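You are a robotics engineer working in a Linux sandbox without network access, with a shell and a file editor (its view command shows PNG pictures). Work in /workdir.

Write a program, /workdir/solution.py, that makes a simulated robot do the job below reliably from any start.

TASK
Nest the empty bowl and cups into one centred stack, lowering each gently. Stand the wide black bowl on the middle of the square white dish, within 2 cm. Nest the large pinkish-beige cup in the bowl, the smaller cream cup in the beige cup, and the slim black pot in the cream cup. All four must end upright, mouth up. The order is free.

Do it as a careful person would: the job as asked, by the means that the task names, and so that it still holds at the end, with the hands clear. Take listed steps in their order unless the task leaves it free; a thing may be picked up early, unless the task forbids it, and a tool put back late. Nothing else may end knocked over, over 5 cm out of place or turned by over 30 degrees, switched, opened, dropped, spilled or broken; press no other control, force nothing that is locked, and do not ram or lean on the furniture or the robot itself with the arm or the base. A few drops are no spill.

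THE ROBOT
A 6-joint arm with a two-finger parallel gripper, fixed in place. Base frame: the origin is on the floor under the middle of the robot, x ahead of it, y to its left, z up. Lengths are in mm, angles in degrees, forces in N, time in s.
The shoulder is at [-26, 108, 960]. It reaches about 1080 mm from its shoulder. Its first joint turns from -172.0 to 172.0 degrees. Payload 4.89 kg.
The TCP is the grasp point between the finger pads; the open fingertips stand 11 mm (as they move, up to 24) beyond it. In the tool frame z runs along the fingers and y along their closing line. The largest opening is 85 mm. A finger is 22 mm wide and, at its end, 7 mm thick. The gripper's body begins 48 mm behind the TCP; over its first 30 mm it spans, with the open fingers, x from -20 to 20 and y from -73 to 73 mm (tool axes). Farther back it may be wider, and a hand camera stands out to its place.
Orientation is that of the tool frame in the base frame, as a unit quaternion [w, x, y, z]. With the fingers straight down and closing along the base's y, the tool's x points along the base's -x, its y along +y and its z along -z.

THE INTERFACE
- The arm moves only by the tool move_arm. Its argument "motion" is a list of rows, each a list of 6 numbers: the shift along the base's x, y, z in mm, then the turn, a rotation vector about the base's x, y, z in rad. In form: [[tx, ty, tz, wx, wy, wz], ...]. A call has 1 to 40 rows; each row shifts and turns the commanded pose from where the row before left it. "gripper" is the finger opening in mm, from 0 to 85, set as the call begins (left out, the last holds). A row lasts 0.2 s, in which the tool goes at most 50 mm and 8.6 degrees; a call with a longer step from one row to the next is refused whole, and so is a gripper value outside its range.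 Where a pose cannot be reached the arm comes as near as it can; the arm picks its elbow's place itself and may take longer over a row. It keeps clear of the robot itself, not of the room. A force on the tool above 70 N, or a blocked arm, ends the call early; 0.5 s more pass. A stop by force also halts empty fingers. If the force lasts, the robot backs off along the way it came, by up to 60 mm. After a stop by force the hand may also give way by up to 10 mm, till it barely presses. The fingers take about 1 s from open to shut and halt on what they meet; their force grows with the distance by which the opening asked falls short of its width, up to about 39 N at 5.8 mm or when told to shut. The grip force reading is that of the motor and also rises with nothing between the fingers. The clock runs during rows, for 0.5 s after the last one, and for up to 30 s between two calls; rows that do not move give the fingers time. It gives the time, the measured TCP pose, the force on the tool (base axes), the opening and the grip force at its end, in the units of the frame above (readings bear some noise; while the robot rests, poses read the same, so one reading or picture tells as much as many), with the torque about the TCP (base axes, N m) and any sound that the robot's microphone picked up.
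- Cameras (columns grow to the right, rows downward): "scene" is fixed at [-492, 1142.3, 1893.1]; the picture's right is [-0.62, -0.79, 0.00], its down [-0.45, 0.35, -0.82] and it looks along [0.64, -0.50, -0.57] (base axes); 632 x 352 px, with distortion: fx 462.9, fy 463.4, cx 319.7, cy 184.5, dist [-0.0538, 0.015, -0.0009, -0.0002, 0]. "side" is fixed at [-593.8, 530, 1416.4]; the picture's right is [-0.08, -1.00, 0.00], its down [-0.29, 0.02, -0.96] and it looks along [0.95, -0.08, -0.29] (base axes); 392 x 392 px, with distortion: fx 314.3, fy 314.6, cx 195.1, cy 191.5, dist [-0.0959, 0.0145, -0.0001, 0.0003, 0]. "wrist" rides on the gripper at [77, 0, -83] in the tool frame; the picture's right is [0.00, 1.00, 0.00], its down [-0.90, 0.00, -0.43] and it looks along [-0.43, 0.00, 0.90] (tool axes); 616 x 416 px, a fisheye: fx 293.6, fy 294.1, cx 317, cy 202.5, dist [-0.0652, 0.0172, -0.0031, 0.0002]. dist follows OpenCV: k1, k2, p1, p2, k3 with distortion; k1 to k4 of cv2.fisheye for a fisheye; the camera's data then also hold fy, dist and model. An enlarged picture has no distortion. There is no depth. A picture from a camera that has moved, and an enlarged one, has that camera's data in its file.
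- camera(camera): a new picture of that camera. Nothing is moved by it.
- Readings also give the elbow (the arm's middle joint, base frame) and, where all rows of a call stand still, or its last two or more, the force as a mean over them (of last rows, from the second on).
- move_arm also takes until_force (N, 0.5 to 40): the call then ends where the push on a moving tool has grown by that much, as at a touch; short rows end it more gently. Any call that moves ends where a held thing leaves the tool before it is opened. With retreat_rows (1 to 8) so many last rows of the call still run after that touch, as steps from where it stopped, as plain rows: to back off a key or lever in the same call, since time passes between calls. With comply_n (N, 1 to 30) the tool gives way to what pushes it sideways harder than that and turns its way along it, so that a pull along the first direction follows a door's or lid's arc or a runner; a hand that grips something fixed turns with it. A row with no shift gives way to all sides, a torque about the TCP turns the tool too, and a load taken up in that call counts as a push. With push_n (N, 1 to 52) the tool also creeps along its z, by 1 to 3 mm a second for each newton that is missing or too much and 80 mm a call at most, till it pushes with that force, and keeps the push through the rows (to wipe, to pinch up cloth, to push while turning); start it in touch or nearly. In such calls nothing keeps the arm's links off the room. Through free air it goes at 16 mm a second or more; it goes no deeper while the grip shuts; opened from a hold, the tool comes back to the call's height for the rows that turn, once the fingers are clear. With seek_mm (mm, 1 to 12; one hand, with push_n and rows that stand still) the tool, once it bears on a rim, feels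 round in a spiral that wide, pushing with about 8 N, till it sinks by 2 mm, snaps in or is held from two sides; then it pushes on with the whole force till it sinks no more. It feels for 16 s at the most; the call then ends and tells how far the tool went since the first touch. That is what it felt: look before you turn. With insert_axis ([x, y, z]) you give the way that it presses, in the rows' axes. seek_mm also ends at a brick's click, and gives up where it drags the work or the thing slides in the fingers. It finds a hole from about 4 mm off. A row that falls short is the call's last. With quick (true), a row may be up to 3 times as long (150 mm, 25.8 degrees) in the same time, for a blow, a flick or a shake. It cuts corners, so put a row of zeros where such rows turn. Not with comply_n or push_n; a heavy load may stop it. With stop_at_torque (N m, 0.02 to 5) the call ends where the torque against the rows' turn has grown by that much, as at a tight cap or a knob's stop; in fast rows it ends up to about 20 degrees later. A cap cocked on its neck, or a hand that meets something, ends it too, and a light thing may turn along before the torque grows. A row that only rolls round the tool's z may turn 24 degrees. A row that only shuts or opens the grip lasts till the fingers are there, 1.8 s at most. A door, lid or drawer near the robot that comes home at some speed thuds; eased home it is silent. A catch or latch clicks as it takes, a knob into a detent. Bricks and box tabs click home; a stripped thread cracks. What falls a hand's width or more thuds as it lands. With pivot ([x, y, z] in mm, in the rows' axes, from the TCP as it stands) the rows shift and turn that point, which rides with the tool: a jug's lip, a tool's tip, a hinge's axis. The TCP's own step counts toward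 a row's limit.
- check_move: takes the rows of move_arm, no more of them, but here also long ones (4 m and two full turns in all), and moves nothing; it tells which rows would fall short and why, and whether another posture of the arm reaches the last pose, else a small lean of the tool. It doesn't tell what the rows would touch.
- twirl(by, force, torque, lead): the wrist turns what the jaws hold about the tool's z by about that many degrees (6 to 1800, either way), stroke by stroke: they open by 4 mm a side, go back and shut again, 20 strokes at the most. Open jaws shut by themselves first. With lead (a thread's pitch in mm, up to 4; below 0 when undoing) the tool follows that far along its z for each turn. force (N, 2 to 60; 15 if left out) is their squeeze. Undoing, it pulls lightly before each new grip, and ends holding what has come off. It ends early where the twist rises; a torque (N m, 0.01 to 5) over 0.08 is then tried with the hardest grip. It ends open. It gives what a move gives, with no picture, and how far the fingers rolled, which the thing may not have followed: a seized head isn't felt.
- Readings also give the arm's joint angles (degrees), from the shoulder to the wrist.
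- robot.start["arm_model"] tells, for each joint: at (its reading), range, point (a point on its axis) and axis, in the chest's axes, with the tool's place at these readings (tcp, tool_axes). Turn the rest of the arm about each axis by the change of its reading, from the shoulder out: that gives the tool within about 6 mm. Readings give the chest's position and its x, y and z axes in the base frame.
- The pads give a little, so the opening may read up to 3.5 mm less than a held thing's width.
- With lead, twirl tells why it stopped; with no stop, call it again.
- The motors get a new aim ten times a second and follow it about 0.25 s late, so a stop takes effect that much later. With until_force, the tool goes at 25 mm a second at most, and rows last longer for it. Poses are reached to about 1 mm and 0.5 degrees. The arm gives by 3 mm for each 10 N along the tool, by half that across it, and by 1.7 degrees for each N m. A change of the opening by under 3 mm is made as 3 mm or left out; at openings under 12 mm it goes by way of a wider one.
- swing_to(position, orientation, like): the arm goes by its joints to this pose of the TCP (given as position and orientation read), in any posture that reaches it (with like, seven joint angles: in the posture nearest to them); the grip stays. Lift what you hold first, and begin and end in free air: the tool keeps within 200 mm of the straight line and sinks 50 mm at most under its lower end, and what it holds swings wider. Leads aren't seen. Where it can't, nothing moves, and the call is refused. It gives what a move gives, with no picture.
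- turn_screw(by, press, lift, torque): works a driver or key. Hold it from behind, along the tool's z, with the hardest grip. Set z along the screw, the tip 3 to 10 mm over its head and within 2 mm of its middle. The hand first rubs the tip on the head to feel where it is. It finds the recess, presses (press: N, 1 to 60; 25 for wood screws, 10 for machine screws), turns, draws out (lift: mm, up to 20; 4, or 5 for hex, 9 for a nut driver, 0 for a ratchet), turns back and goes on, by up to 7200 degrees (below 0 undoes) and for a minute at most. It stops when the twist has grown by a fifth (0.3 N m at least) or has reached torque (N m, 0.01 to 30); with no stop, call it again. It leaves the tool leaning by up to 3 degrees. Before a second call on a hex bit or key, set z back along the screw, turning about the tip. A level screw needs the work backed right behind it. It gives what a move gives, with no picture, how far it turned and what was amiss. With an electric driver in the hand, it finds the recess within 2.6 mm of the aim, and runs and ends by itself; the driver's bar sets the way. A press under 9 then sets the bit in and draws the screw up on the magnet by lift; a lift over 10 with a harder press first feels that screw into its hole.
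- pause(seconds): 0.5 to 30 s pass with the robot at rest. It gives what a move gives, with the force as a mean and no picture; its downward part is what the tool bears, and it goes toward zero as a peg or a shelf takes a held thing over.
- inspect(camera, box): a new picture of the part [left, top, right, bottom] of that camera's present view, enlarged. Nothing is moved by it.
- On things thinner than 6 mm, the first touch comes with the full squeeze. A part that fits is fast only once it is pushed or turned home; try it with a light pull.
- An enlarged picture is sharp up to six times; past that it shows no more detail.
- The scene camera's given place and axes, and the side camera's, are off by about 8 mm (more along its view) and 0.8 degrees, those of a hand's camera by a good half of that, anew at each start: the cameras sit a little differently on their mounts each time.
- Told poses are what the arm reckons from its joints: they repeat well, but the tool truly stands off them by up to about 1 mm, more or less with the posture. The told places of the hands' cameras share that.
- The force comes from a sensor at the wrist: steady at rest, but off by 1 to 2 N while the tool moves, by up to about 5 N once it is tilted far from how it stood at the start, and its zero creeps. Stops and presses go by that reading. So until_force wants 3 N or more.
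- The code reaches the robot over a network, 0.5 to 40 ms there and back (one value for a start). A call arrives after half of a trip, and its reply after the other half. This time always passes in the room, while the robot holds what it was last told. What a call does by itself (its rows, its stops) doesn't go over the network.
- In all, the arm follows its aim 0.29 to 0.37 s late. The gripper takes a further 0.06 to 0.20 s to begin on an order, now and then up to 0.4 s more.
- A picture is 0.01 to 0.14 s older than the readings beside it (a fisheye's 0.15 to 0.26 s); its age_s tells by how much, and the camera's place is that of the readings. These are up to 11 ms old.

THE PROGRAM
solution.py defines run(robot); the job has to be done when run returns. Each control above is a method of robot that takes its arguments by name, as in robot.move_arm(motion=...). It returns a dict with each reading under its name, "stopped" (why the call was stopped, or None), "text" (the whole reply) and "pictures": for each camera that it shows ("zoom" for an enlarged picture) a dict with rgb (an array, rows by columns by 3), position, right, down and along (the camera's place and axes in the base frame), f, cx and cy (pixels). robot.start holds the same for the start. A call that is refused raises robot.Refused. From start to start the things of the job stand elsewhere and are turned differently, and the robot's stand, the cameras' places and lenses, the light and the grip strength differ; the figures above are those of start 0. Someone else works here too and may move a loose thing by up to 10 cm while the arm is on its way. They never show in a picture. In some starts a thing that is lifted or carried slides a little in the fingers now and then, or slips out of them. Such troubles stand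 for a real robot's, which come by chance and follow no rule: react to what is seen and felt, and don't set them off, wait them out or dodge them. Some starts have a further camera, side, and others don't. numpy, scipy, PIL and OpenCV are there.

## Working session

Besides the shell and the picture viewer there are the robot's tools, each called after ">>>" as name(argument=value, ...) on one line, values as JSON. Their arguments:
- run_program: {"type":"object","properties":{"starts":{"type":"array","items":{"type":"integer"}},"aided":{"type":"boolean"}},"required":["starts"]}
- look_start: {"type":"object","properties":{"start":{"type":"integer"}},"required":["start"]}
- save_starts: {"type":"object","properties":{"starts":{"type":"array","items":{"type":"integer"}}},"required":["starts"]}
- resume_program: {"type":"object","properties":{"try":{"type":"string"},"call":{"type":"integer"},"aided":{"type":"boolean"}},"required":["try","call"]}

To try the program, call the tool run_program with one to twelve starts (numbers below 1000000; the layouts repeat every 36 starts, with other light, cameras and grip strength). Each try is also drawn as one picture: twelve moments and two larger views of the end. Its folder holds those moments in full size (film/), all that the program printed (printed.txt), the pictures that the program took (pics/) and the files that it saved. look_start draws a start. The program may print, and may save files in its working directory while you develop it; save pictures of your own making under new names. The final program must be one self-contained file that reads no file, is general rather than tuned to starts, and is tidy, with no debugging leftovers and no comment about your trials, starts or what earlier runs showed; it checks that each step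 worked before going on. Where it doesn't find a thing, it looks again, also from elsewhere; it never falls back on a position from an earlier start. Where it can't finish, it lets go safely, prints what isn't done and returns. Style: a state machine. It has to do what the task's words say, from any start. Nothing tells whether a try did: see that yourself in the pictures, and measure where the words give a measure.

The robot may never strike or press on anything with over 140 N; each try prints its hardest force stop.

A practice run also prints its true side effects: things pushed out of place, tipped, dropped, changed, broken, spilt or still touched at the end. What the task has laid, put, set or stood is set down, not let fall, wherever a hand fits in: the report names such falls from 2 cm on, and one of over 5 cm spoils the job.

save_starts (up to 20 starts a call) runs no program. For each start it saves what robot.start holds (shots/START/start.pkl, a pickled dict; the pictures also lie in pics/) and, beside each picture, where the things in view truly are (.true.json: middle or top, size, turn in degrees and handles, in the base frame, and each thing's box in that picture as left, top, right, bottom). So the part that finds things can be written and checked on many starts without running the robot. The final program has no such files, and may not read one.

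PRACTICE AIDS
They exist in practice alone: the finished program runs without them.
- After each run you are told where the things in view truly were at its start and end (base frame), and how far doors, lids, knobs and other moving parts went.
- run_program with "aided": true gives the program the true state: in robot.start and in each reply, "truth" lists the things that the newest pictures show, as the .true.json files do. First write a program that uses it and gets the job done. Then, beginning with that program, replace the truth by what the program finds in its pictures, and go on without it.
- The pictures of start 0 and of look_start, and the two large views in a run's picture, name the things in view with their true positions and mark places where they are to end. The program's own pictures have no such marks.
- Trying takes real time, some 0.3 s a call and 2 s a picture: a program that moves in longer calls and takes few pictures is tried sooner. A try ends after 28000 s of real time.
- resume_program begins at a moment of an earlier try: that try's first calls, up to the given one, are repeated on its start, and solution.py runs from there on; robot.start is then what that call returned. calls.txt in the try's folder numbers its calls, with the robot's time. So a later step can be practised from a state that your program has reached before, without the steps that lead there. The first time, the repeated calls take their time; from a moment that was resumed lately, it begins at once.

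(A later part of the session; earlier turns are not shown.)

>>> run_program(starts=[324,325,329,335,338,342,334,336,327,333,353,349])

```text
start 324: the program ran to its end; ended at 258 s after 114 calls; force stops 0; side effects: none; picture: runs/032_start324/film.png
truly, at the start (base frame, mm): tint bowl middle [549.0, 799.0, 910.0], turned 42.0 degrees; pill dish middle [522.0, 438.0, 887.0], turned 49.0 degrees; brush cup middle [497.0, 244.0, 928.0], turned 72.0 degrees; tint bowl top [549.0, 799.0, 885.0], turned 42.0 degrees; dosing cup middle [429.0, -43.0, 918.0], turned 147.0 degrees; brush cup top [497.0, 244.0, 885.0], turned 72.0 degrees; brush pot middle [494.0, 958.0, 930.0], turned -54.0 degrees; dosing cup top [429.0, -43.0, 885.0], turned 147.0 degrees; heated hair brush middle [698.0, 70.0, 901.0], turned -90.0 degrees; heated hair brush switch middle [698.0, -21.0, 916.0], slid to -0.0 (shut 0.0, open 13.0); heat mat middle [698.0, 70.0, 881.0], turned -90.0 degrees; nail buffer switch middle [698.0, 294.0, 911.0], slid to 0.0 (shut 0.0, open 13.0); nail buffer middle [698.0, 323.0, 893.0], turned -90.0 degrees
truly, at the end (base frame, mm): tint bowl middle [522.0, 438.0, 914.0], turned -28.0 degrees; pill dish middle [522.0, 438.0, 887.0], turned 49.0 degrees; brush cup middle [522.0, 438.0, 937.0], turned 71.0 degrees; tint bowl top [522.0, 438.0, 889.0], turned -28.0 degrees; dosing cup middle [523.0, 438.0, 932.0], turned 151.0 degrees; brush cup top [522.0, 438.0, 894.0], turned 71.0 degrees; brush pot middle [524.0, 437.0, 949.0], turned -122.0 degrees; dosing cup top [523.0, 438.0, 899.0], turned 151.0 degrees; nail lamp start button middle [693.0, 665.0, 968.0], slid to -0.0 (shut 0.0, open 3.0); press-on nail holder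 middle [678.0, 530.0, 894.0], turned -90.0 degrees; felt bit middle [698.0, 412.0, 893.0], turned to -0.0 degrees (shut 0.0, open 360.0); press-on nail holder middle [733.0, 530.0, 894.0], turned -90.0 degrees; nail lamp middle [723.0, 710.0, 922.0], turned -90.0 degrees; nail buffer middle [698.0, 323.0, 893.0], turned -90.0 degrees; nail buffer switch middle [698.0, 294.0, 911.0], slid to 0.0 (shut 0.0, open 13.0); make-up mirror head middle [928.0, 430.0, 1090.0], turned to 0.0 degrees (shut 0.0, open 30.0)
truly, parts that move: heated hair brush switch slides from 0 (shut) to 13 (open) mm: -0 at the start, -0 to -0 on the way, -0 at the end; nail buffer switch slides from 0 (shut) to 13 (open) mm: 0 at the start, 0 to 0 on the way, 0 at the end; nail lamp start button slides from 0 (shut) to 3 (open) mm: -0 at the start, -0 to -0 on the way, -0 at the end; felt bit turns from 0 (shut) to 360 (open) degrees: -0 at the start, -0 to -0 on the way, -0 at the end; powder compact lid turns from 0 (shut) to 125 (open) degrees: -0 at the start, -0 to -0 on the way, -0 at the end; brush washer start button slides from 0 (shut) to 3 (open) mm: -0 at the start, -0 to -0 on the way, -0 at the end; hair dryer switch slides from 0 (shut) to 13 (open) mm: 0 at the start, 0 to 0 on the way, 0 at the end; safety outlet reset button slides from 0 (shut) to 3 (open) mm: -0 at the start, -0 to -0 on the way, -0 at the end
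The black bowl stands 0.9 mm from the middle of the white dish
The beige cup stands 0.2 mm from the middle of the black bowl
The cream cup stands 0.4 mm from the middle of the beige cup
The black pot stands 0.9 mm from the middle of the cream cup
Done: the bowl, both cups and the pot are nested on the dish

start 325: the program ran to its end; ended at 263 s after 121 calls; force stops 0; side effects: none; picture: runs/032_start325/film.png
truly, at the start (base frame, mm): tint bowl middle [427.0, 646.0, 910.0], turned -93.0 degrees; pill dish middle [581.0, 425.0, 887.0], turned 93.0 degrees; brush cup middle [433.0, 163.0, 928.0], turned -126.0 degrees; tint bowl top [427.0, 646.0, 885.0], turned -93.0 degrees; dosing cup middle [413.0, 258.0, 918.0], turned 81.0 degrees; brush cup top [433.0, 163.0, 885.0], turned -126.0 degrees; brush pot middle [619.0, 750.0, 930.0], turned 2.0 degrees; dosing cup top [413.0, 258.0, 885.0], turned 81.0 degrees; heated hair brush middle [698.0, 20.0, 901.0], turned -90.0 degrees; heated hair brush switch middle [698.0, -71.0, 916.0], slid to -0.0 (shut 0.0, open 13.0); heat mat middle [698.0, 20.0, 881.0], turned -90.0 degrees; nail buffer switch middle [698.0, 244.0, 911.0], slid to 0.0 (shut 0.0, open 13.0)
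truly, at the end (base frame, mm): tint bowl middle [582.0, 426.0, 914.0], turned -125.0 degrees; pill dish middle [581.0, 425.0, 887.0], turned 93.0 degrees; brush cup middle [583.0, 426.0, 937.0], turned -110.0 degrees; tint bowl top [582.0, 426.0, 889.0], turned -125.0 degrees; dosing cup middle [583.0, 426.0, 932.0], turned 83.0 degrees; brush cup top [583.0, 426.0, 894.0], turned -110.0 degrees; brush pot middle [583.0, 425.0, 949.0], turned -42.0 degrees; dosing cup top [583.0, 426.0, 899.0], turned 83.0 degrees; nail lamp start button middle [693.0, 615.0, 968.0], slid to -0.0 (shut 0.0, open 3.0); press-on nail holder middle [678.0, 480.0, 894.0], turned -90.0 degrees; press-on nail holder middle [733.0, 480.0, 894.0], turned -90.0 degrees; nail lamp middle [723.0, 660.0, 922.0], turned -90.0 degrees; felt bit middle [698.0, 362.0, 893.0], turned to -0.0 degrees (shut 0.0, open 360.0); make-up mirror head middle [928.0, 380.0, 1090.0], turned to 0.0 degrees (shut 0.0, open 30.0); nail buffer middle [698.0, 273.0, 893.0], turned -90.0 degrees; nail buffer switch middle [698.0, 244.0, 911.0], slid to 0.0 (shut 0.0, open 13.0)
truly, parts that move: heated hair brush switch slides from 0 (shut) to 13 (open) mm: -0 at the start, -0 to -0 on the way, -0 at the end; nail buffer switch slides from 0 (shut) to 13 (open) mm: 0 at the start, 0 to 0 on the way, 0 at the end; nail lamp start button slides from 0 (shut) to 3 (open) mm: -0 at the start, -0 to -0 on the way, -0 at the end; felt bit turns from 0 (shut) to 360 (open) degrees: -0 at the start, -0 to -0 on the way, -0 at the end; powder compact lid turns from 0 (shut) to 125 (open) degrees: -0 at the start, -0 to -0 on the way, -0 at the end; brush washer start button slides from 0 (shut) to 3 (open) mm: -0 at the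 start, -0 to -0 on the way, -0 at the end; hair dryer switch slides from 0 (shut) to 13 (open) mm: 0 at the start, 0 to 0 on the way, 0 at the end; safety outlet reset button slides from 0 (shut) to 3 (open) mm: -0 at the start, -0 to -0 on the way, -0 at the end
The black bowl is not as it was last seen; coming in anew
The black bowl stands 1.6 mm from the middle of the white dish
The beige cup stands 0.9 mm from the middle of the black bowl
The cream cup stands 0.8 mm from the middle of the beige cup
The black pot stands 1.0 mm from the middle of the cream cup
Done: the bowl, both cups and the pot are nested on the dish

start 329: the program ran to its end; ended at 257 s after 114 calls; force stops 0; side effects: none; picture: runs/032_start329/film.png
truly, at the start (base frame, mm): tint bowl middle [503.0, 516.0, 910.0], turned 165.0 degrees; pill dish middle [619.0, 306.0, 887.0], turned -108.0 degrees; brush cup middle [483.0, -33.0, 928.0], turned -144.0 degrees; tint bowl top [503.0, 516.0, 885.0], turned 165.0 degrees; dosing cup middle [465.0, 165.0, 918.0], turned 106.0 degrees; brush cup top [483.0, -33.0, 885.0], turned -144.0 degrees; brush pot middle [642.0, 771.0, 930.0], turned -131.0 degrees; dosing cup top [465.0, 165.0, 885.0], turned 106.0 degrees
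truly, at the end (base frame, mm): tint bowl middle [620.0, 307.0, 914.0], turned 155.0 degrees; pill dish middle [619.0, 306.0, 887.0], turned -108.0 degrees; brush cup middle [620.0, 306.0, 937.0], turned -156.0 degrees; tint bowl top [620.0, 307.0, 889.0], turned 155.0 degrees; dosing cup middle [620.0, 306.0, 932.0], turned 112.0 degrees; brush cup top [620.0, 306.0, 894.0], turned -156.0 degrees; brush pot middle [620.0, 306.0, 949.0], turned -145.0 degrees; dosing cup top [620.0, 306.0, 899.0], turned 112.0 degrees; felt bit middle [748.0, 362.0, 893.0], turned to -0.0 degrees (shut 0.0, open 360.0); nail buffer switch middle [748.0, 244.0, 911.0], slid to 0.0 (shut 0.0, open 13.0); press-on nail holder middle [728.0, 480.0, 894.0], turned -90.0 degrees; nail buffer middle [748.0, 273.0, 893.0], turned -90.0 degrees; make-up mirror head middle [978.0, 380.0, 1090.0], turned to 0.0 degrees (shut 0.0, open 30.0); press-on nail holder middle [783.0, 480.0, 894.0], turned -90.0 degrees; nail lamp start button middle [743.0, 615.0, 968.0], slid to -0.0 (shut 0.0, open 3.0); powder compact lid middle [853.0, 230.0, 895.0], turned to -0.0 degrees (shut 0.0, open 125.0)
truly, parts that move: nail lamp start button slides from 0 (shut) to 3 (open) mm: -0 at the start, -0 to -0 on the way, -0 at the end; felt bit turns from 0 (shut) to 360 (open) degrees: -0 at the start, -0 to -0 on the way, -0 at the end; nail buffer switch slides from 0 (shut) to 13 (open) mm: 0 at the start, 0 to 0 on the way, 0 at the end; powder compact lid turns from 0 (shut) to 125 (open) degrees: -0 at the start, -0 to -0 on the way, -0 at the end; brush washer start button slides from 0 (shut) to 3 (open) mm: -0 at the start, -0 to -0 on the way, -0 at the end; heated hair brush switch slides from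 0 (shut) to 13 (open) mm: -0 at the start, -0 to -0 on the way, -0 at the end; safety outlet test button slides from 0 (shut) to 3 (open) mm: -0 at the start, -0 to -0 on the way, -0 at the end; safety outlet reset button slides from 0 (shut) to 3 (open) mm: -0 at the start, -0 to -0 on the way, -0 at the end
The black bowl stands 1.6 mm from the middle of the white dish
The beige cup stands 0.5 mm from the middle of the black bowl
The cream cup stands 0.2 mm from the middle of the beige cup
The black pot stands 0.4 mm from the middle of the cream cup
Done: the bowl, both cups and the pot are nested on the dish

start 335: the program ran to its end; ended at 258 s after 114 calls; force stops 0; side effects: none; picture: runs/032_start335/film.png
truly, at the start (base frame, mm): tint bowl middle [447.0, 422.0, 910.0], turned -134.0 degrees; pill dish middle [595.0, 248.0, 887.0], turned 88.0 degrees; brush cup middle [449.0, 163.0, 928.0], turned 72.0 degrees; tint bowl top [447.0, 422.0, 885.0], turned -134.0 degrees; dosing cup middle [423.0, -79.0, 918.0], turned 82.0 degrees; brush cup top [449.0, 163.0, 885.0], turned 72.0 degrees; brush pot middle [612.0, 666.0, 930.0], turned -151.0 degrees; dosing cup top [423.0, -79.0, 885.0], turned 82.0 degrees; heated hair brush switch middle [698.0, -71.0, 916.0], slid to -0.0 (shut 0.0, open 13.0); heated hair brush middle [698.0, 20.0, 901.0], turned -90.0 degrees; comb middle [683.0, -250.0, 883.0], turned -90.0 degrees
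truly, at the end (base frame, mm): tint bowl middle [594.0, 249.0, 914.0], turned -157.0 degrees; pill dish middle [595.0, 248.0, 887.0], turned 88.0 degrees; brush cup middle [595.0, 248.0, 937.0], turned 73.0 degrees; tint bowl top [594.0, 249.0, 889.0], turned -157.0 degrees; dosing cup middle [595.0, 248.0, 932.0], turned 89.0 degrees; brush cup top [595.0, 248.0, 894.0], turned 73.0 degrees; brush pot middle [594.0, 247.0, 949.0], turned -177.0 degrees; dosing cup top [595.0, 248.0, 899.0], turned 89.0 degrees; nail buffer switch middle [698.0, 244.0, 911.0], slid to 0.0 (shut 0.0, open 13.0); nail buffer middle [698.0, 273.0, 893.0], turned -90.0 degrees; felt bit middle [698.0, 362.0, 893.0], turned to -0.0 degrees (shut 0.0, open 360.0); make-up mirror head middle [928.0, 380.0, 1090.0], turned to 0.0 degrees (shut 0.0, open 30.0); powder compact lid middle [803.0, 230.0, 895.0], turned to -0.0 degrees (shut 0.0, open 125.0); press-on nail holder middle [678.0, 480.0, 894.0], turned -90.0 degrees; powder compact middle [803.0, 230.0, 885.0], turned -82.0 degrees; press-on nail holder middle [733.0, 480.0, 894.0], turned -90.0 degrees
truly, parts that move: heated hair brush switch slides from 0 (shut) to 13 (open) mm: -0 at the start, -0 to -0 on the way, -0 at the end; safety outlet test button slides from 0 (shut) to 3 (open) mm: -0 at the start, -0 to -0 on the way, -0 at the end; safety outlet reset button slides from 0 (shut) to 3 (open) mm: -0 at the start, -0 to -0 on the way, -0 at the end; hair dryer switch slides from 0 (shut) to 13 (open) mm: 0 at the start, 0 to 0 on the way, 0 at the end; nail buffer switch slides from 0 (shut) to 13 (open) mm: 0 at the start, 0 to 0 on the way, 0 at the end; brush washer start button slides from 0 (shut) to 3 (open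) mm: -0 at the start, -0 to -0 on the way, -0 at the end; felt bit turns from 0 (shut) to 360 (open) degrees: -0 at the start, -0 to -0 on the way, -0 at the end; powder compact lid turns from 0 (shut) to 125 (open) degrees: -0 at the start, -0 to -0 on the way, -0 at the end
The black bowl stands 0.8 mm from the middle of the white dish
The beige cup stands 0.6 mm from the middle of the black bowl
The cream cup stands 0.0 mm from the middle of the beige cup
The black pot stands 0.2 mm from the middle of the cream cup
Done: the bowl, both cups and the pot are nested on the dish

start 338: the program ran to its end; ended at 270 s after 121 calls; force stops 0; side effects: none; picture: runs/032_start338/film.png
truly, at the start (base frame, mm): tint bowl middle [483.0, 808.0, 910.0], turned 122.0 degrees; pill dish middle [488.0, 245.0, 887.0], turned -85.0 degrees; brush cup middle [372.0, 245.0, 928.0], turned -102.0 degrees; tint bowl top [483.0, 808.0, 885.0], turned 122.0 degrees; dosing cup middle [384.0, -28.0, 918.0], turned 32.0 degrees; brush cup top [372.0, 245.0, 885.0], turned -102.0 degrees; brush pot middle [361.0, 937.0, 930.0], turned 15.0 degrees; dosing cup top [384.0, -28.0, 885.0], turned 32.0 degrees
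truly, at the end (base frame, mm): tint bowl middle [489.0, 245.0, 914.0], turned 108.0 degrees; pill dish middle [488.0, 245.0, 887.0], turned -85.0 degrees; brush cup middle [491.0, 246.0, 937.0], turned -109.0 degrees; tint bowl top [489.0, 245.0, 889.0], turned 108.0 degrees; dosing cup middle [491.0, 246.0, 932.0], turned 37.0 degrees; brush cup top [491.0, 246.0, 894.0], turned -109.0 degrees; brush pot middle [492.0, 246.0, 949.0], turned -39.0 degrees; dosing cup top [491.0, 246.0, 899.0], turned 37.0 degrees; nail buffer switch middle [648.0, 294.0, 911.0], slid to 0.0 (shut 0.0, open 13.0); nail buffer middle [648.0, 323.0, 893.0], turned -90.0 degrees; felt bit middle [648.0, 412.0, 893.0], turned to -0.0 degrees (shut 0.0, open 360.0); powder compact lid middle [753.0, 280.0, 895.0], turned to -0.0 degrees (shut 0.0, open 125.0); powder compact middle [753.0, 280.0, 885.0], turned -82.0 degrees; make-up mirror head middle [878.0, 430.0, 1090.0], turned to 0.0 degrees (shut 0.0, open 30.0); press-on nail holder middle [628.0, 530.0, 894.0], turned -90.0 degrees; heated hair brush middle [648.0, 70.0, 901.0], turned -90.0 degrees
truly, parts that move: nail lamp start button slides from 0 (shut) to 3 (open) mm: -0 at the start, -0 to -0 on the way, -0 at the end; felt bit turns from 0 (shut) to 360 (open) degrees: -0 at the start, -0 to -0 on the way, -0 at the end; nail buffer switch slides from 0 (shut) to 13 (open) mm: 0 at the start, 0 to 0 on the way, 0 at the end; make-up mirror head turns from 0 (shut) to 30 (open) degrees: 0 at the start, 0 to 0 on the way, 0 at the end; powder compact lid turns from 0 (shut) to 125 (open) degrees: -0 at the start, -0 to -0 on the way, -0 at the end; brush washer start button slides from 0 (shut) to 3 (open) mm: -0 at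 the start, -0 to -0 on the way, -0 at the end; heated hair brush switch slides from 0 (shut) to 13 (open) mm: -0 at the start, -0 to -0 on the way, -0 at the end; scrub disc turns from 0 (shut) to 360 (open) degrees: -0 at the start, -0 to -0 on the way, -0 at the end
The black bowl is not as it was last seen; coming in anew
The black bowl stands 2.2 mm from the middle of the white dish
The beige cup stands 1.3 mm from the middle of the black bowl
The cream cup stands 0.2 mm from the middle of the beige cup
The black pot stands 1.0 mm from the middle of the cream cup
Done: the bowl, both cups and the pot are nested on the dish

start 342: the program ran to its end; ended at 285 s after 128 calls; force stops 0; side effects: none; picture: runs/032_start342/film.png
truly, at the start (base frame, mm): tint bowl middle [943.0, 46.0, 910.0], turned -116.0 degrees; pill dish middle [703.0, 29.0, 887.0], turned 44.0 degrees; brush cup middle [528.0, -212.0, 928.0], turned 51.0 degrees; tint bowl top [943.0, 46.0, 885.0], turned -116.0 degrees; dosing cup middle [314.0, -492.0, 918.0], turned -49.0 degrees; brush cup top [528.0, -212.0, 885.0], turned 51.0 degrees; brush pot middle [1085.0, 155.0, 930.0], turned -71.0 degrees; dosing cup top [314.0, -492.0, 885.0], turned -49.0 degrees; heated hair brush middle [543.0, -515.0, 901.0], turned -135.0 degrees; nail buffer switch middle [702.0, -356.0, 911.0], slid to 0.0 (shut 0.0, open 13.0); heat mat middle [543.0, -515.0, 881.0], turned -135.0 degrees; heated hair brush switch middle [479.0, -579.0, 916.0], slid to -0.0 (shut 0.0, open 13.0); nail buffer middle [722.0, -336.0, 893.0], turned -135.0 degrees; felt bit middle [785.0, -272.0, 893.0], turned to -0.0 degrees (shut 0.0, open 360.0)
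truly, at the end (base frame, mm): tint bowl middle [704.0, 28.0, 914.0], turned -122.0 degrees; pill dish middle [703.0, 28.0, 887.0], turned 44.0 degrees; brush cup middle [705.0, 26.0, 937.0], turned 65.0 degrees; tint bowl top [704.0, 28.0, 889.0], turned -122.0 degrees; dosing cup middle [705.0, 25.0, 932.0], turned -28.0 degrees; brush cup top [705.0, 26.0, 894.0], turned 65.0 degrees; brush pot middle [705.0, 24.0, 949.0], turned -114.0 degrees; dosing cup top [705.0, 25.0, 899.0], turned -28.0 degrees; nail lamp start button middle [960.0, -90.0, 968.0], slid to -0.0 (shut 0.0, open 3.0); press-on nail holder middle [854.0, -175.0, 894.0], turned -135.0 degrees; nail lamp middle [1013.0, -79.0, 922.0], turned -135.0 degrees; nail polish cap middle [1104.0, 49.0, 936.0], turned -108.0 degrees; press-on nail holder middle [893.0, -214.0, 894.0], turned -135.0 degrees; nail polish bottle middle [1104.0, 49.0, 905.0], turned -108.0 degrees; nail polish cap middle [1144.0, 73.0, 936.0], turned -117.0 degrees; felt bit middle [785.0, -272.0, 893.0], turned to -0.0 degrees (shut 0.0, open 360.0)
truly, parts that move: nail buffer switch slides from 0 (shut) to 13 (open) mm: 0 at the start, 0 to 0 on the way, 0 at the end; heated hair brush switch slides from 0 (shut) to 13 (open) mm: -0 at the start, -0 to -0 on the way, -0 at the end; felt bit turns from 0 (shut) to 360 (open) degrees: -0 at the start, -0 to -0 on the way, -0 at the end; powder compact lid turns from 0 (shut) to 125 (open) degrees: -0 at the start, -0 to -0 on the way, -0 at the end; nail lamp start button slides from 0 (shut) to 3 (open) mm: -0 at the start, -0 to -0 on the way, -0 at the end; top right vanity bench drawer slides from 0 (shut) to 615 (open) mm: 0 at the start, 0 to 0 on the way, 0 at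 the end; make-up mirror head turns from 0 (shut) to 30 (open) degrees: 0 at the start, 0 to 0 on the way, 0 at the end
The black bowl stands 2.2 mm from the middle of the white dish
The beige cup stands 0.6 mm from the middle of the black bowl
The cream cup stands 0.6 mm from the middle of the beige cup
The black pot has slipped
The black pot stands 1.5 mm from the middle of the cream cup
Done: the bowl, both cups and the pot are nested on the dish

start 334: the program ran to its end; ended at 263 s after 114 calls; force stops 0; side effects: none; picture: runs/032_start334/film.png
truly, at the start (base frame, mm): tint bowl middle [496.0, 512.0, 910.0], turned 72.0 degrees; pill dish middle [409.0, 270.0, 887.0], turned -64.0 degrees; brush cup middle [428.0, 94.0, 928.0], turned 162.0 degrees; tint bowl top [496.0, 512.0, 885.0], turned 72.0 degrees; dosing cup middle [390.0, -216.0, 918.0], turned -72.0 degrees; brush cup top [428.0, 94.0, 885.0], turned 162.0 degrees; brush pot middle [466.0, 799.0, 930.0], turned 20.0 degrees; dosing cup top [390.0, -216.0, 885.0], turned -72.0 degrees
truly, at the end (base frame, mm): tint bowl middle [410.0, 270.0, 914.0], turned 56.0 degrees; pill dish middle [409.0, 270.0, 887.0], turned -64.0 degrees; brush cup middle [412.0, 270.0, 937.0], turned 155.0 degrees; tint bowl top [410.0, 270.0, 889.0], turned 56.0 degrees; dosing cup middle [412.0, 270.0, 932.0], turned -47.0 degrees; brush cup top [412.0, 270.0, 894.0], turned 155.0 degrees; brush pot middle [412.0, 269.0, 949.0], turned -36.0 degrees; dosing cup top [412.0, 270.0, 899.0], turned -47.0 degrees; press-on nail holder middle [628.0, 430.0, 894.0], turned -90.0 degrees; felt bit middle [648.0, 312.0, 893.0], turned to -0.0 degrees (shut 0.0, open 360.0);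 nail lamp start button middle [643.0, 565.0, 968.0], slid to -0.0 (shut 0.0, open 3.0); nail buffer switch middle [648.0, 194.0, 911.0], slid to 0.0 (shut 0.0, open 13.0); nail buffer middle [648.0, 223.0, 893.0], turned -90.0 degrees; press-on nail holder middle [683.0, 430.0, 894.0], turned -90.0 degrees; make-up mirror head middle [878.0, 330.0, 1090.0], turned to 0.0 degrees (shut 0.0, open 30.0); nail lamp middle [673.0, 610.0, 922.0], turned -90.0 degrees
truly, parts that move: nail lamp start button slides from 0 (shut) to 3 (open) mm: -0 at the start, -0 to -0 on the way, -0 at the end; felt bit turns from 0 (shut) to 360 (open) degrees: -0 at the start, -0 to -0 on the way, -0 at the end; nail buffer switch slides from 0 (shut) to 13 (open) mm: 0 at the start, 0 to 0 on the way, 0 at the end; powder compact lid turns from 0 (shut) to 125 (open) degrees: -0 at the start, -0 to -0 on the way, -0 at the end; make-up mirror head turns from 0 (shut) to 30 (open) degrees: 0 at the start, 0 to 0 on the way, 0 at the end; brush washer start button slides from 0 (shut) to 3 (open) mm: -0 at the start, -0 to -0 on the way, -0 at the end; heated hair brush switch slides from 0 (shut) to 13 (open) mm: -0 at the start, -0 to -0 on the way, -0 at the end; scrub disc turns from 0 (shut) to 360 (open) degrees: -0 at the start, -0 to -0 on the way, -0 at the end
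The black bowl stands 1.3 mm from the middle of the white dish
The beige cup stands 0.8 mm from the middle of the black bowl
The cream cup stands 0.6 mm from the middle of the beige cup
The black pot stands 1.5 mm from the middle of the cream cup
Done: the bowl, both cups and the pot are nested on the dish

start 336: the program ran to its end; ended at 258 s after 115 calls; force stops 0; side effects: none; picture: runs/032_start336/film.png
truly, at the start (base frame, mm): tint bowl middle [506.0, 605.0, 910.0], turned 61.0 degrees; pill dish middle [413.0, 428.0, 887.0], turned 117.0 degrees; brush cup middle [502.0, 280.0, 928.0], turned 96.0 degrees; tint bowl top [506.0, 605.0, 885.0], turned 61.0 degrees; dosing cup middle [412.0, 247.0, 918.0], turned -81.0 degrees; brush cup top [502.0, 280.0, 885.0], turned 96.0 degrees; brush pot middle [449.0, 942.0, 930.0], turned -69.0 degrees; dosing cup top [412.0, 247.0, 885.0], turned -81.0 degrees; nail buffer switch middle [648.0, 294.0, 911.0], slid to 0.0 (shut 0.0, open 13.0)
truly, at the end (base frame, mm): tint bowl middle [414.0, 431.0, 914.0], turned 67.0 degrees; pill dish middle [413.0, 428.0, 887.0], turned 117.0 degrees; brush cup middle [415.0, 431.0, 937.0], turned 106.0 degrees; tint bowl top [414.0, 431.0, 889.0], turned 67.0 degrees; dosing cup middle [415.0, 431.0, 932.0], turned -79.0 degrees; brush cup top [415.0, 431.0, 894.0], turned 106.0 degrees; brush pot middle [415.0, 431.0, 949.0], turned -133.0 degrees; dosing cup top [415.0, 431.0, 899.0], turned -79.0 degrees; nail lamp start button middle [643.0, 665.0, 968.0], slid to -0.0 (shut 0.0, open 3.0); press-on nail holder middle [628.0, 530.0, 894.0], turned -90.0 degrees; felt bit middle [648.0, 412.0, 893.0], turned to -0.0 degrees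 (shut 0.0, open 360.0); press-on nail holder middle [683.0, 530.0, 894.0], turned -90.0 degrees; nail buffer middle [648.0, 323.0, 893.0], turned -90.0 degrees; nail buffer switch middle [648.0, 294.0, 911.0], slid to 0.0 (shut 0.0, open 13.0); nail lamp middle [673.0, 710.0, 922.0], turned -90.0 degrees
truly, parts that move: nail buffer switch slides from 0 (shut) to 13 (open) mm: 0 at the start, 0 to 0 on the way, 0 at the end; nail lamp start button slides from 0 (shut) to 3 (open) mm: -0 at the start, -0 to -0 on the way, -0 at the end; felt bit turns from 0 (shut) to 360 (open) degrees: -0 at the start, -0 to -0 on the way, -0 at the end; make-up mirror head turns from 0 (shut) to 30 (open) degrees: 0 at the start, 0 to 0 on the way, 0 at the end; powder compact lid turns from 0 (shut) to 125 (open) degrees: -0 at the start, -0 to -0 on the way, -0 at the end; brush washer start button slides from 0 (shut) to 3 (open) mm: -0 at the start, -0 to -0 on the way, -0 at the end; heated hair brush switch slides from 0 (shut) to 13 (open) mm: -0 at the start, -0 to -0 on the way, -0 at the end; scrub disc turns from 0 (shut) to 360 (open) degrees: -0 at the start, -0 to -0 on the way, -0 at the end
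The black bowl stands 2.2 mm from the middle of the white dish
The beige cup stands 0.9 mm from the middle of the black bowl
The cream cup stands 0.6 mm from the middle of the beige cup
The black pot stands 0.5 mm from the middle of the cream cup
Done: the bowl, both cups and the pot are nested on the dish

start 327: the program ran to its end; ended at 476 s after 200 calls; force stops 0; side effects: none; picture: runs/032_start327/film.png
truly, at the start (base frame, mm): tint bowl middle [531.0, 600.0, 910.0], turned 80.0 degrees; pill dish middle [571.0, 280.0, 887.0], turned 36.0 degrees; brush cup middle [518.0, -38.0, 928.0], turned -91.0 degrees; tint bowl top [531.0, 600.0, 885.0], turned 80.0 degrees; dosing cup middle [457.0, 144.0, 918.0], turned 1.0 degrees; brush cup top [518.0, -38.0, 885.0], turned -91.0 degrees; brush pot middle [621.0, 876.0, 930.0], turned -118.0 degrees; dosing cup top [457.0, 144.0, 885.0], turned 1.0 degrees
truly, at the end (base frame, mm): tint bowl middle [571.0, 281.0, 914.0], turned 76.0 degrees; pill dish middle [572.0, 281.0, 887.0], turned 37.0 degrees; brush cup middle [573.0, 280.0, 937.0], turned -51.0 degrees; tint bowl top [571.0, 281.0, 889.0], turned 76.0 degrees; dosing cup middle [573.0, 279.0, 932.0], turned -5.0 degrees; brush cup top [573.0, 280.0, 894.0], turned -51.0 degrees; brush pot middle [575.0, 279.0, 949.0], turned 179.0 degrees; dosing cup top [573.0, 279.0, 899.0], turned -5.0 degrees; nail buffer switch middle [698.0, 244.0, 911.0], slid to 0.0 (shut 0.0, open 13.0); felt bit middle [698.0, 362.0, 893.0], turned to -0.0 degrees (shut 0.0, open 360.0); nail buffer middle [698.0, 273.0, 893.0], turned -90.0 degrees; make-up mirror head middle [928.0, 380.0, 1090.0], turned to 0.0 degrees (shut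 0.0, open 30.0); press-on nail holder middle [678.0, 480.0, 894.0], turned -90.0 degrees; press-on nail holder middle [733.0, 480.0, 894.0], turned -90.0 degrees; nail lamp start button middle [693.0, 615.0, 968.0], slid to -0.0 (shut 0.0, open 3.0); powder compact lid middle [803.0, 230.0, 895.0], turned to -0.0 degrees (shut 0.0, open 125.0)
truly, parts that move: safety outlet test button slides from 0 (shut) to 3 (open) mm: -0 at the start, -0 to -0 on the way, -0 at the end; safety outlet reset button slides from 0 (shut) to 3 (open) mm: -0 at the start, -0 to -0 on the way, -0 at the end; hair dryer switch slides from 0 (shut) to 13 (open) mm: 0 at the start, 0 to 0 on the way, 0 at the end; heated hair brush switch slides from 0 (shut) to 13 (open) mm: -0 at the start, -0 to -0 on the way, -0 at the end; nail buffer switch slides from 0 (shut) to 13 (open) mm: 0 at the start, 0 to 0 on the way, 0 at the end; brush washer start button slides from 0 (shut) to 3 (open) mm: -0 at the start, -0 to -0 on the way, -0 at the end; felt bit turns from 0 (shut) to 360 (open) degrees: -0 at the start, -0 to -0 on the way, -0 at the end; powder compact lid turns from 0 (shut) to 125 (open) degrees: -0 at the start, -0 to -0 on the way, -0 at the end
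The black bowl stands 0.9 mm from the middle of the white dish
The beige cup has slipped
The beige cup lay on its side; I will lay it on a free spot
The beige cup lay on its side; I will stand it on a free spot
The beige cup has slipped
The beige cup lay on its side; I will stand it on a free spot
The beige cup stands 1.0 mm from the middle of the black bowl
The cream cup stands 0.5 mm from the middle of the beige cup
The black pot stands 1.3 mm from the middle of the cream cup
Done: the bowl, both cups and the pot are nested on the dish

start 333: the program ran to its end; ended at 257 s after 114 calls; force stops 0; side effects: none; picture: runs/032_start333/film.png
truly, at the start (base frame, mm): tint bowl middle [528.0, 515.0, 910.0], turned -159.0 degrees; pill dish middle [538.0, 267.0, 887.0], turned -139.0 degrees; brush cup middle [374.0, 243.0, 928.0], turned 20.0 degrees; tint bowl top [528.0, 515.0, 885.0], turned -159.0 degrees; dosing cup middle [399.0, 65.0, 918.0], turned 15.0 degrees; brush cup top [374.0, 243.0, 885.0], turned 20.0 degrees; brush pot middle [425.0, 817.0, 930.0], turned -46.0 degrees; dosing cup top [399.0, 65.0, 885.0], turned 15.0 degrees; nail buffer switch middle [648.0, 194.0, 911.0], slid to 0.0 (shut 0.0, open 13.0); nail buffer middle [648.0, 223.0, 893.0], turned -90.0 degrees; felt bit middle [648.0, 312.0, 893.0], turned to -0.0 degrees (shut 0.0, open 360.0); heated hair brush middle [648.0, -30.0, 901.0], turned -90.0 degrees; heat mat middle [648.0, -30.0, 881.0], turned -90.0 degrees; powder compact lid middle [753.0, 180.0, 895.0], turned to -0.0 degrees (shut 0.0, open 125.0); powder compact middle [753.0, 180.0, 885.0], turned -82.0 degrees; press-on nail holder middle [628.0, 430.0, 894.0], turned -90.0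 degrees
truly, at the end (base frame, mm): tint bowl middle [538.0, 267.0, 914.0], turned -172.0 degrees; pill dish middle [538.0, 267.0, 887.0], turned -139.0 degrees; brush cup middle [539.0, 267.0, 937.0], turned 27.0 degrees; tint bowl top [538.0, 267.0, 889.0], turned -172.0 degrees; dosing cup middle [538.0, 267.0, 932.0], turned 19.0 degrees; brush cup top [539.0, 267.0, 894.0], turned 27.0 degrees; brush pot middle [538.0, 267.0, 949.0], turned -82.0 degrees; dosing cup top [538.0, 267.0, 899.0], turned 19.0 degrees; felt bit middle [648.0, 312.0, 893.0], turned to -0.0 degrees (shut 0.0, open 360.0); make-up mirror head middle [878.0, 330.0, 1090.0], turned to 0.0 degrees (shut 0.0, open 30.0); press-on nail holder middle [628.0, 430.0, 894.0], turned -90.0 degrees; nail buffer switch middle [648.0, 194.0, 911.0], slid to 0.0 (shut 0.0, open 13.0); nail buffer middle [648.0, 223.0, 893.0], turned -90.0 degrees; press-on nail holder middle [683.0, 430.0, 894.0], turned -90.0 degrees; nail lamp start button middle [643.0, 565.0, 968.0], slid to -0.0 (shut 0.0, open 3.0); powder compact lid middle [753.0, 180.0, 895.0], turned to -0.0 degrees (shut 0.0, open 125.0)
truly, parts that move: nail buffer switch slides from 0 (shut) to 13 (open) mm: 0 at the start, 0 to 0 on the way, 0 at the end; felt bit turns from 0 (shut) to 360 (open) degrees: -0 at the start, -0 to -0 on the way, -0 at the end; powder compact lid turns from 0 (shut) to 125 (open) degrees: -0 at the start, -0 to -0 on the way, -0 at the end; nail lamp start button slides from 0 (shut) to 3 (open) mm: -0 at the start, -0 to -0 on the way, -0 at the end; make-up mirror head turns from 0 (shut) to 30 (open) degrees: 0 at the start, 0 to 0 on the way, 0 at the end; brush washer start button slides from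 0 (shut) to 3 (open) mm: -0 at the start, -0 to -0 on the way, -0 at the end; heated hair brush switch slides from 0 (shut) to 13 (open) mm: -0 at the start, -0 to -0 on the way, -0 at the end; scrub disc turns from 0 (shut) to 360 (open) degrees: -0 at the start, -0 to -0 on the way, -0 at the end
The black bowl stands 0.4 mm from the middle of the white dish
The beige cup stands 0.4 mm from the middle of the black bowl
The cream cup stands 0.8 mm from the middle of the beige cup
The black pot stands 0.4 mm from the middle of the cream cup
Done: the bowl, both cups and the pot are nested on the dish

start 353: the program ran to its end; ended at 263 s after 121 calls; force stops 0; side effects: none; picture: runs/032_start353/film.png
truly, at the start (base frame, mm): tint bowl middle [479.0, 605.0, 910.0], turned 0.0 degrees; pill dish middle [578.0, 399.0, 887.0], turned -74.0 degrees; brush cup middle [605.0, 245.0, 928.0], turned -124.0 degrees; tint bowl top [479.0, 605.0, 885.0], turned 0.0 degrees; dosing cup middle [506.0, -129.0, 918.0], turned -164.0 degrees; brush cup top [605.0, 245.0, 885.0], turned -124.0 degrees; brush pot middle [480.0, 884.0, 930.0], turned 88.0 degrees; dosing cup top [506.0, -129.0, 885.0], turned -164.0 degrees
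truly, at the end (base frame, mm): tint bowl middle [577.0, 399.0, 914.0], turned 5.0 degrees; pill dish middle [578.0, 399.0, 887.0], turned -74.0 degrees; brush cup middle [579.0, 398.0, 937.0], turned -127.0 degrees; tint bowl top [577.0, 399.0, 889.0], turned 5.0 degrees; dosing cup middle [578.0, 397.0, 932.0], turned -157.0 degrees; brush cup top [579.0, 398.0, 894.0], turned -127.0 degrees; brush pot middle [579.0, 397.0, 949.0], turned 31.0 degrees; dosing cup top [578.0, 397.0, 899.0], turned -157.0 degrees; nail lamp start button middle [693.0, 615.0, 968.0], slid to -0.0 (shut 0.0, open 3.0); press-on nail holder middle [678.0, 480.0, 894.0], turned -90.0 degrees; press-on nail holder middle [733.0, 480.0, 894.0], turned -90.0 degrees; felt bit middle [698.0, 362.0, 893.0], turned to -0.0 degrees (shut 0.0, open 360.0); make-up mirror head middle [928.0, 380.0, 1090.0], turned to 0.0 degrees (shut 0.0, open 30.0); nail lamp middle [723.0, 660.0, 922.0], turned -90.0 degrees; nail buffer middle [698.0, 273.0, 893.0], turned -90.0 degrees; nail buffer switch middle [698.0, 244.0, 911.0], slid to 0.0 (shut 0.0, open 13.0)
truly, parts that move: nail lamp start button slides from 0 (shut) to 3 (open) mm: -0 at the start, -0 to -0 on the way, -0 at the end; felt bit turns from 0 (shut) to 360 (open) degrees: -0 at the start, -0 to -0 on the way, -0 at the end; nail buffer switch slides from 0 (shut) to 13 (open) mm: 0 at the start, 0 to 0 on the way, 0 at the end; powder compact lid turns from 0 (shut) to 125 (open) degrees: -0 at the start, -0 to -0 on the way, -0 at the end; heated hair brush switch slides from 0 (shut) to 13 (open) mm: -0 at the start, -0 to -0 on the way, -0 at the end; brush washer start button slides from 0 (shut) to 3 (open) mm: -0 at the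 start, -0 to -0 on the way, -0 at the end; hair dryer switch slides from 0 (shut) to 13 (open) mm: 0 at the start, 0 to 0 on the way, 0 at the end; safety outlet test button slides from 0 (shut) to 3 (open) mm: -0 at the start, -0 to -0 on the way, -0 at the end
The black bowl is not as it was last seen; coming in anew
The black bowl stands 0.8 mm from the middle of the white dish
The beige cup stands 0.0 mm from the middle of the black bowl
The cream cup stands 0.7 mm from the middle of the beige cup
The black pot stands 0.9 mm from the middle of the cream cup
Done: the bowl, both cups and the pot are nested on the dish

start 349: the program ran to its end; ended at 266 s after 114 calls; force stops 0; side effects: none; picture: runs/032_start349/film.png
truly, at the start (base frame, mm): tint bowl middle [434.0, 647.0, 910.0], turned -169.0 degrees; pill dish middle [500.0, 320.0, 887.0], turned 29.0 degrees; brush cup middle [494.0, -36.0, 928.0], turned -70.0 degrees; tint bowl top [434.0, 647.0, 885.0], turned -169.0 degrees; dosing cup middle [586.0, 8.0, 918.0], turned -77.0 degrees; brush cup top [494.0, -36.0, 885.0], turned -70.0 degrees; brush pot middle [551.0, 778.0, 930.0], turned 24.0 degrees; dosing cup top [586.0, 8.0, 885.0], turned -77.0 degrees; nail buffer switch middle [698.0, 244.0, 911.0], slid to 0.0 (shut 0.0, open 13.0); heated hair brush middle [698.0, 20.0, 901.0], turned -90.0 degrees; nail buffer middle [698.0, 273.0, 893.0], turned -90.0 degrees; heat mat middle [698.0, 20.0, 881.0], turned -90.0 degrees
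truly, at the end (base frame, mm): tint bowl middle [499.0, 320.0, 914.0], turned -177.0 degrees; pill dish middle [500.0, 320.0, 887.0], turned 29.0 degrees; brush cup middle [500.0, 319.0, 937.0], turned -60.0 degrees; tint bowl top [499.0, 320.0, 889.0], turned -177.0 degrees; dosing cup middle [501.0, 320.0, 932.0], turned -71.0 degrees; brush cup top [500.0, 319.0, 894.0], turned -60.0 degrees; brush pot middle [502.0, 319.0, 949.0], turned 3.0 degrees; dosing cup top [501.0, 320.0, 899.0], turned -71.0 degrees; felt bit middle [698.0, 362.0, 893.0], turned to -0.0 degrees (shut 0.0, open 360.0); press-on nail holder middle [678.0, 480.0, 894.0], turned -90.0 degrees; nail buffer switch middle [698.0, 244.0, 911.0], slid to 0.0 (shut 0.0, open 13.0); nail lamp start button middle [693.0, 615.0, 968.0], slid to -0.0 (shut 0.0, open 3.0); nail buffer middle [698.0, 273.0, 893.0], turned -90.0 degrees; press-on nail holder middle [733.0, 480.0, 894.0], turned -90.0 degrees; make-up mirror head middle [928.0, 380.0, 1090.0], turned to 0.0 degrees (shut 0.0, open 30.0); nail lamp middle [723.0, 660.0, 922.0], turned -90.0 degrees
truly, parts that move: nail buffer switch slides from 0 (shut) to 13 (open) mm: 0 at the start, 0 to 0 on the way, 0 at the end; nail lamp start button slides from 0 (shut) to 3 (open) mm: -0 at the start, -0 to -0 on the way, -0 at the end; felt bit turns from 0 (shut) to 360 (open) degrees: -0 at the start, -0 to -0 on the way, -0 at the end; powder compact lid turns from 0 (shut) to 125 (open) degrees: -0 at the start, -0 to -0 on the way, -0 at the end; brush washer start button slides from 0 (shut) to 3 (open) mm: -0 at the start, -0 to -0 on the way, -0 at the end; heated hair brush switch slides from 0 (shut) to 13 (open) mm: -0 at the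 start, -0 to -0 on the way, -0 at the end; hair dryer switch slides from 0 (shut) to 13 (open) mm: 0 at the start, 0 to 0 on the way, 0 at the end; safety outlet test button slides from 0 (shut) to 3 (open) mm: -0 at the start, -0 to -0 on the way, -0 at the end
The black bowl stands 0.6 mm from the middle of the white dish
The beige cup stands 0.5 mm from the middle of the black bowl
The cream cup stands 0.6 mm from the middle of the beige cup
The black pot stands 0.8 mm from the middle of the cream cup
Done: the bowl, both cups and the pot are nested on the dish
```

View /workdir/runs/031_start311/film.png

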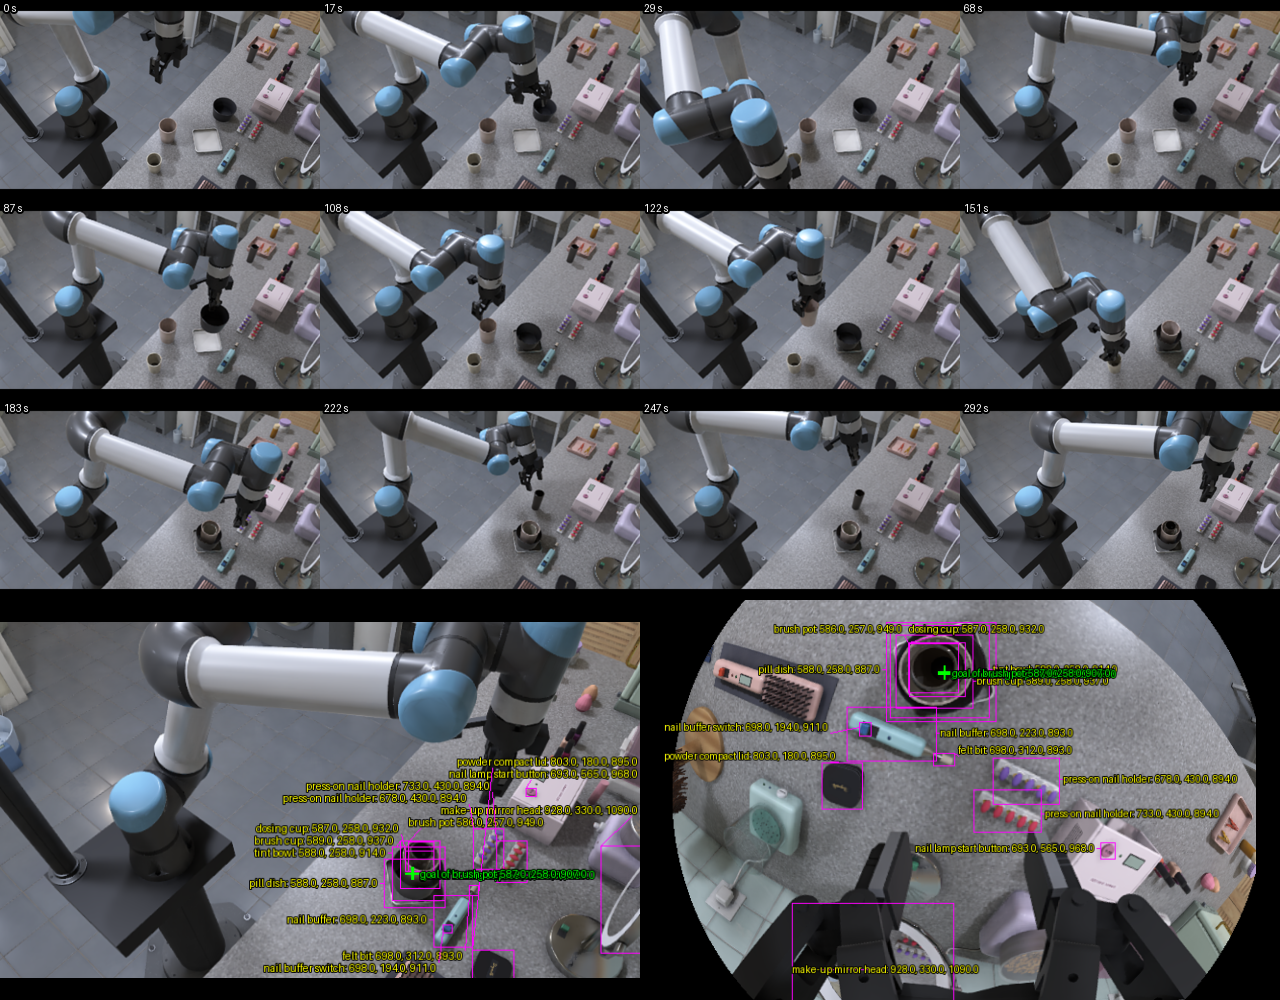

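View /workdir/runs/032_start327/film.png

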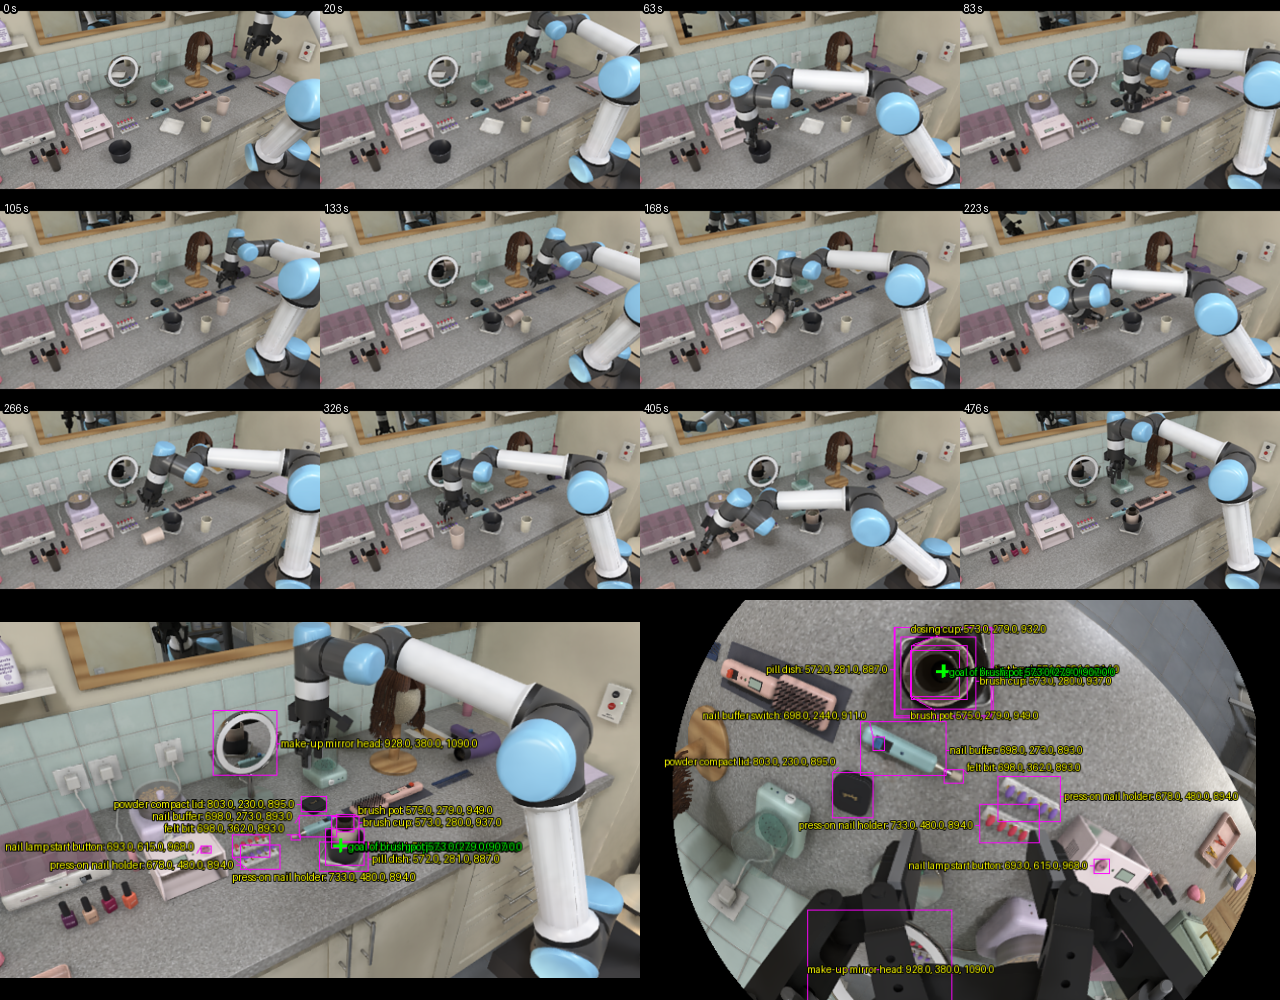

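```bash
cd /workdir && cmp solution.py runs/032_start327/solution.py && cmp solution.py runs/031_start307/solution.py && echo "same as run"; wc -l solution.py; awk 'length>120' solution.py | wc -l; grep -n -i -E "open\(|pickle|truth|imwrite|debug|todo|trial|earlier run|start [0-9]" solution.py; python3 - <<'EOF'
import ast,re
s=open('solution.py').read(); t=ast.parse(s)
names={n.name for n in ast.walk(t) if isinstance(n,(ast.FunctionDef,ast.ClassDef))}|{n.id for n in ast.walk(t) if isinstance(n,ast.Name) and isinstance(n.ctx,ast.Store)}|{a.asname or a.name for n in ast.walk(t) if isinstance(n,(ast.Import,ast.ImportFrom)) for a in n.names}
print('used once only:',[n for n in names if len(re.findall(r'\b'+n+r'\b',s))<2])
EOF
grep -c -E "slipped" runs/03[12]_*/printed.txt | grep -v ':0'; grep -l "did not come" runs/03[12]_*/printed.txt
```

```text
same as run
1043 solution.py
0
used once only: []
runs/031_start310/printed.txt:1
runs/031_start311/printed.txt:1
runs/032_start327/printed.txt:2
runs/032_start342/printed.txt:1
runs/031_start307/printed.txt
```

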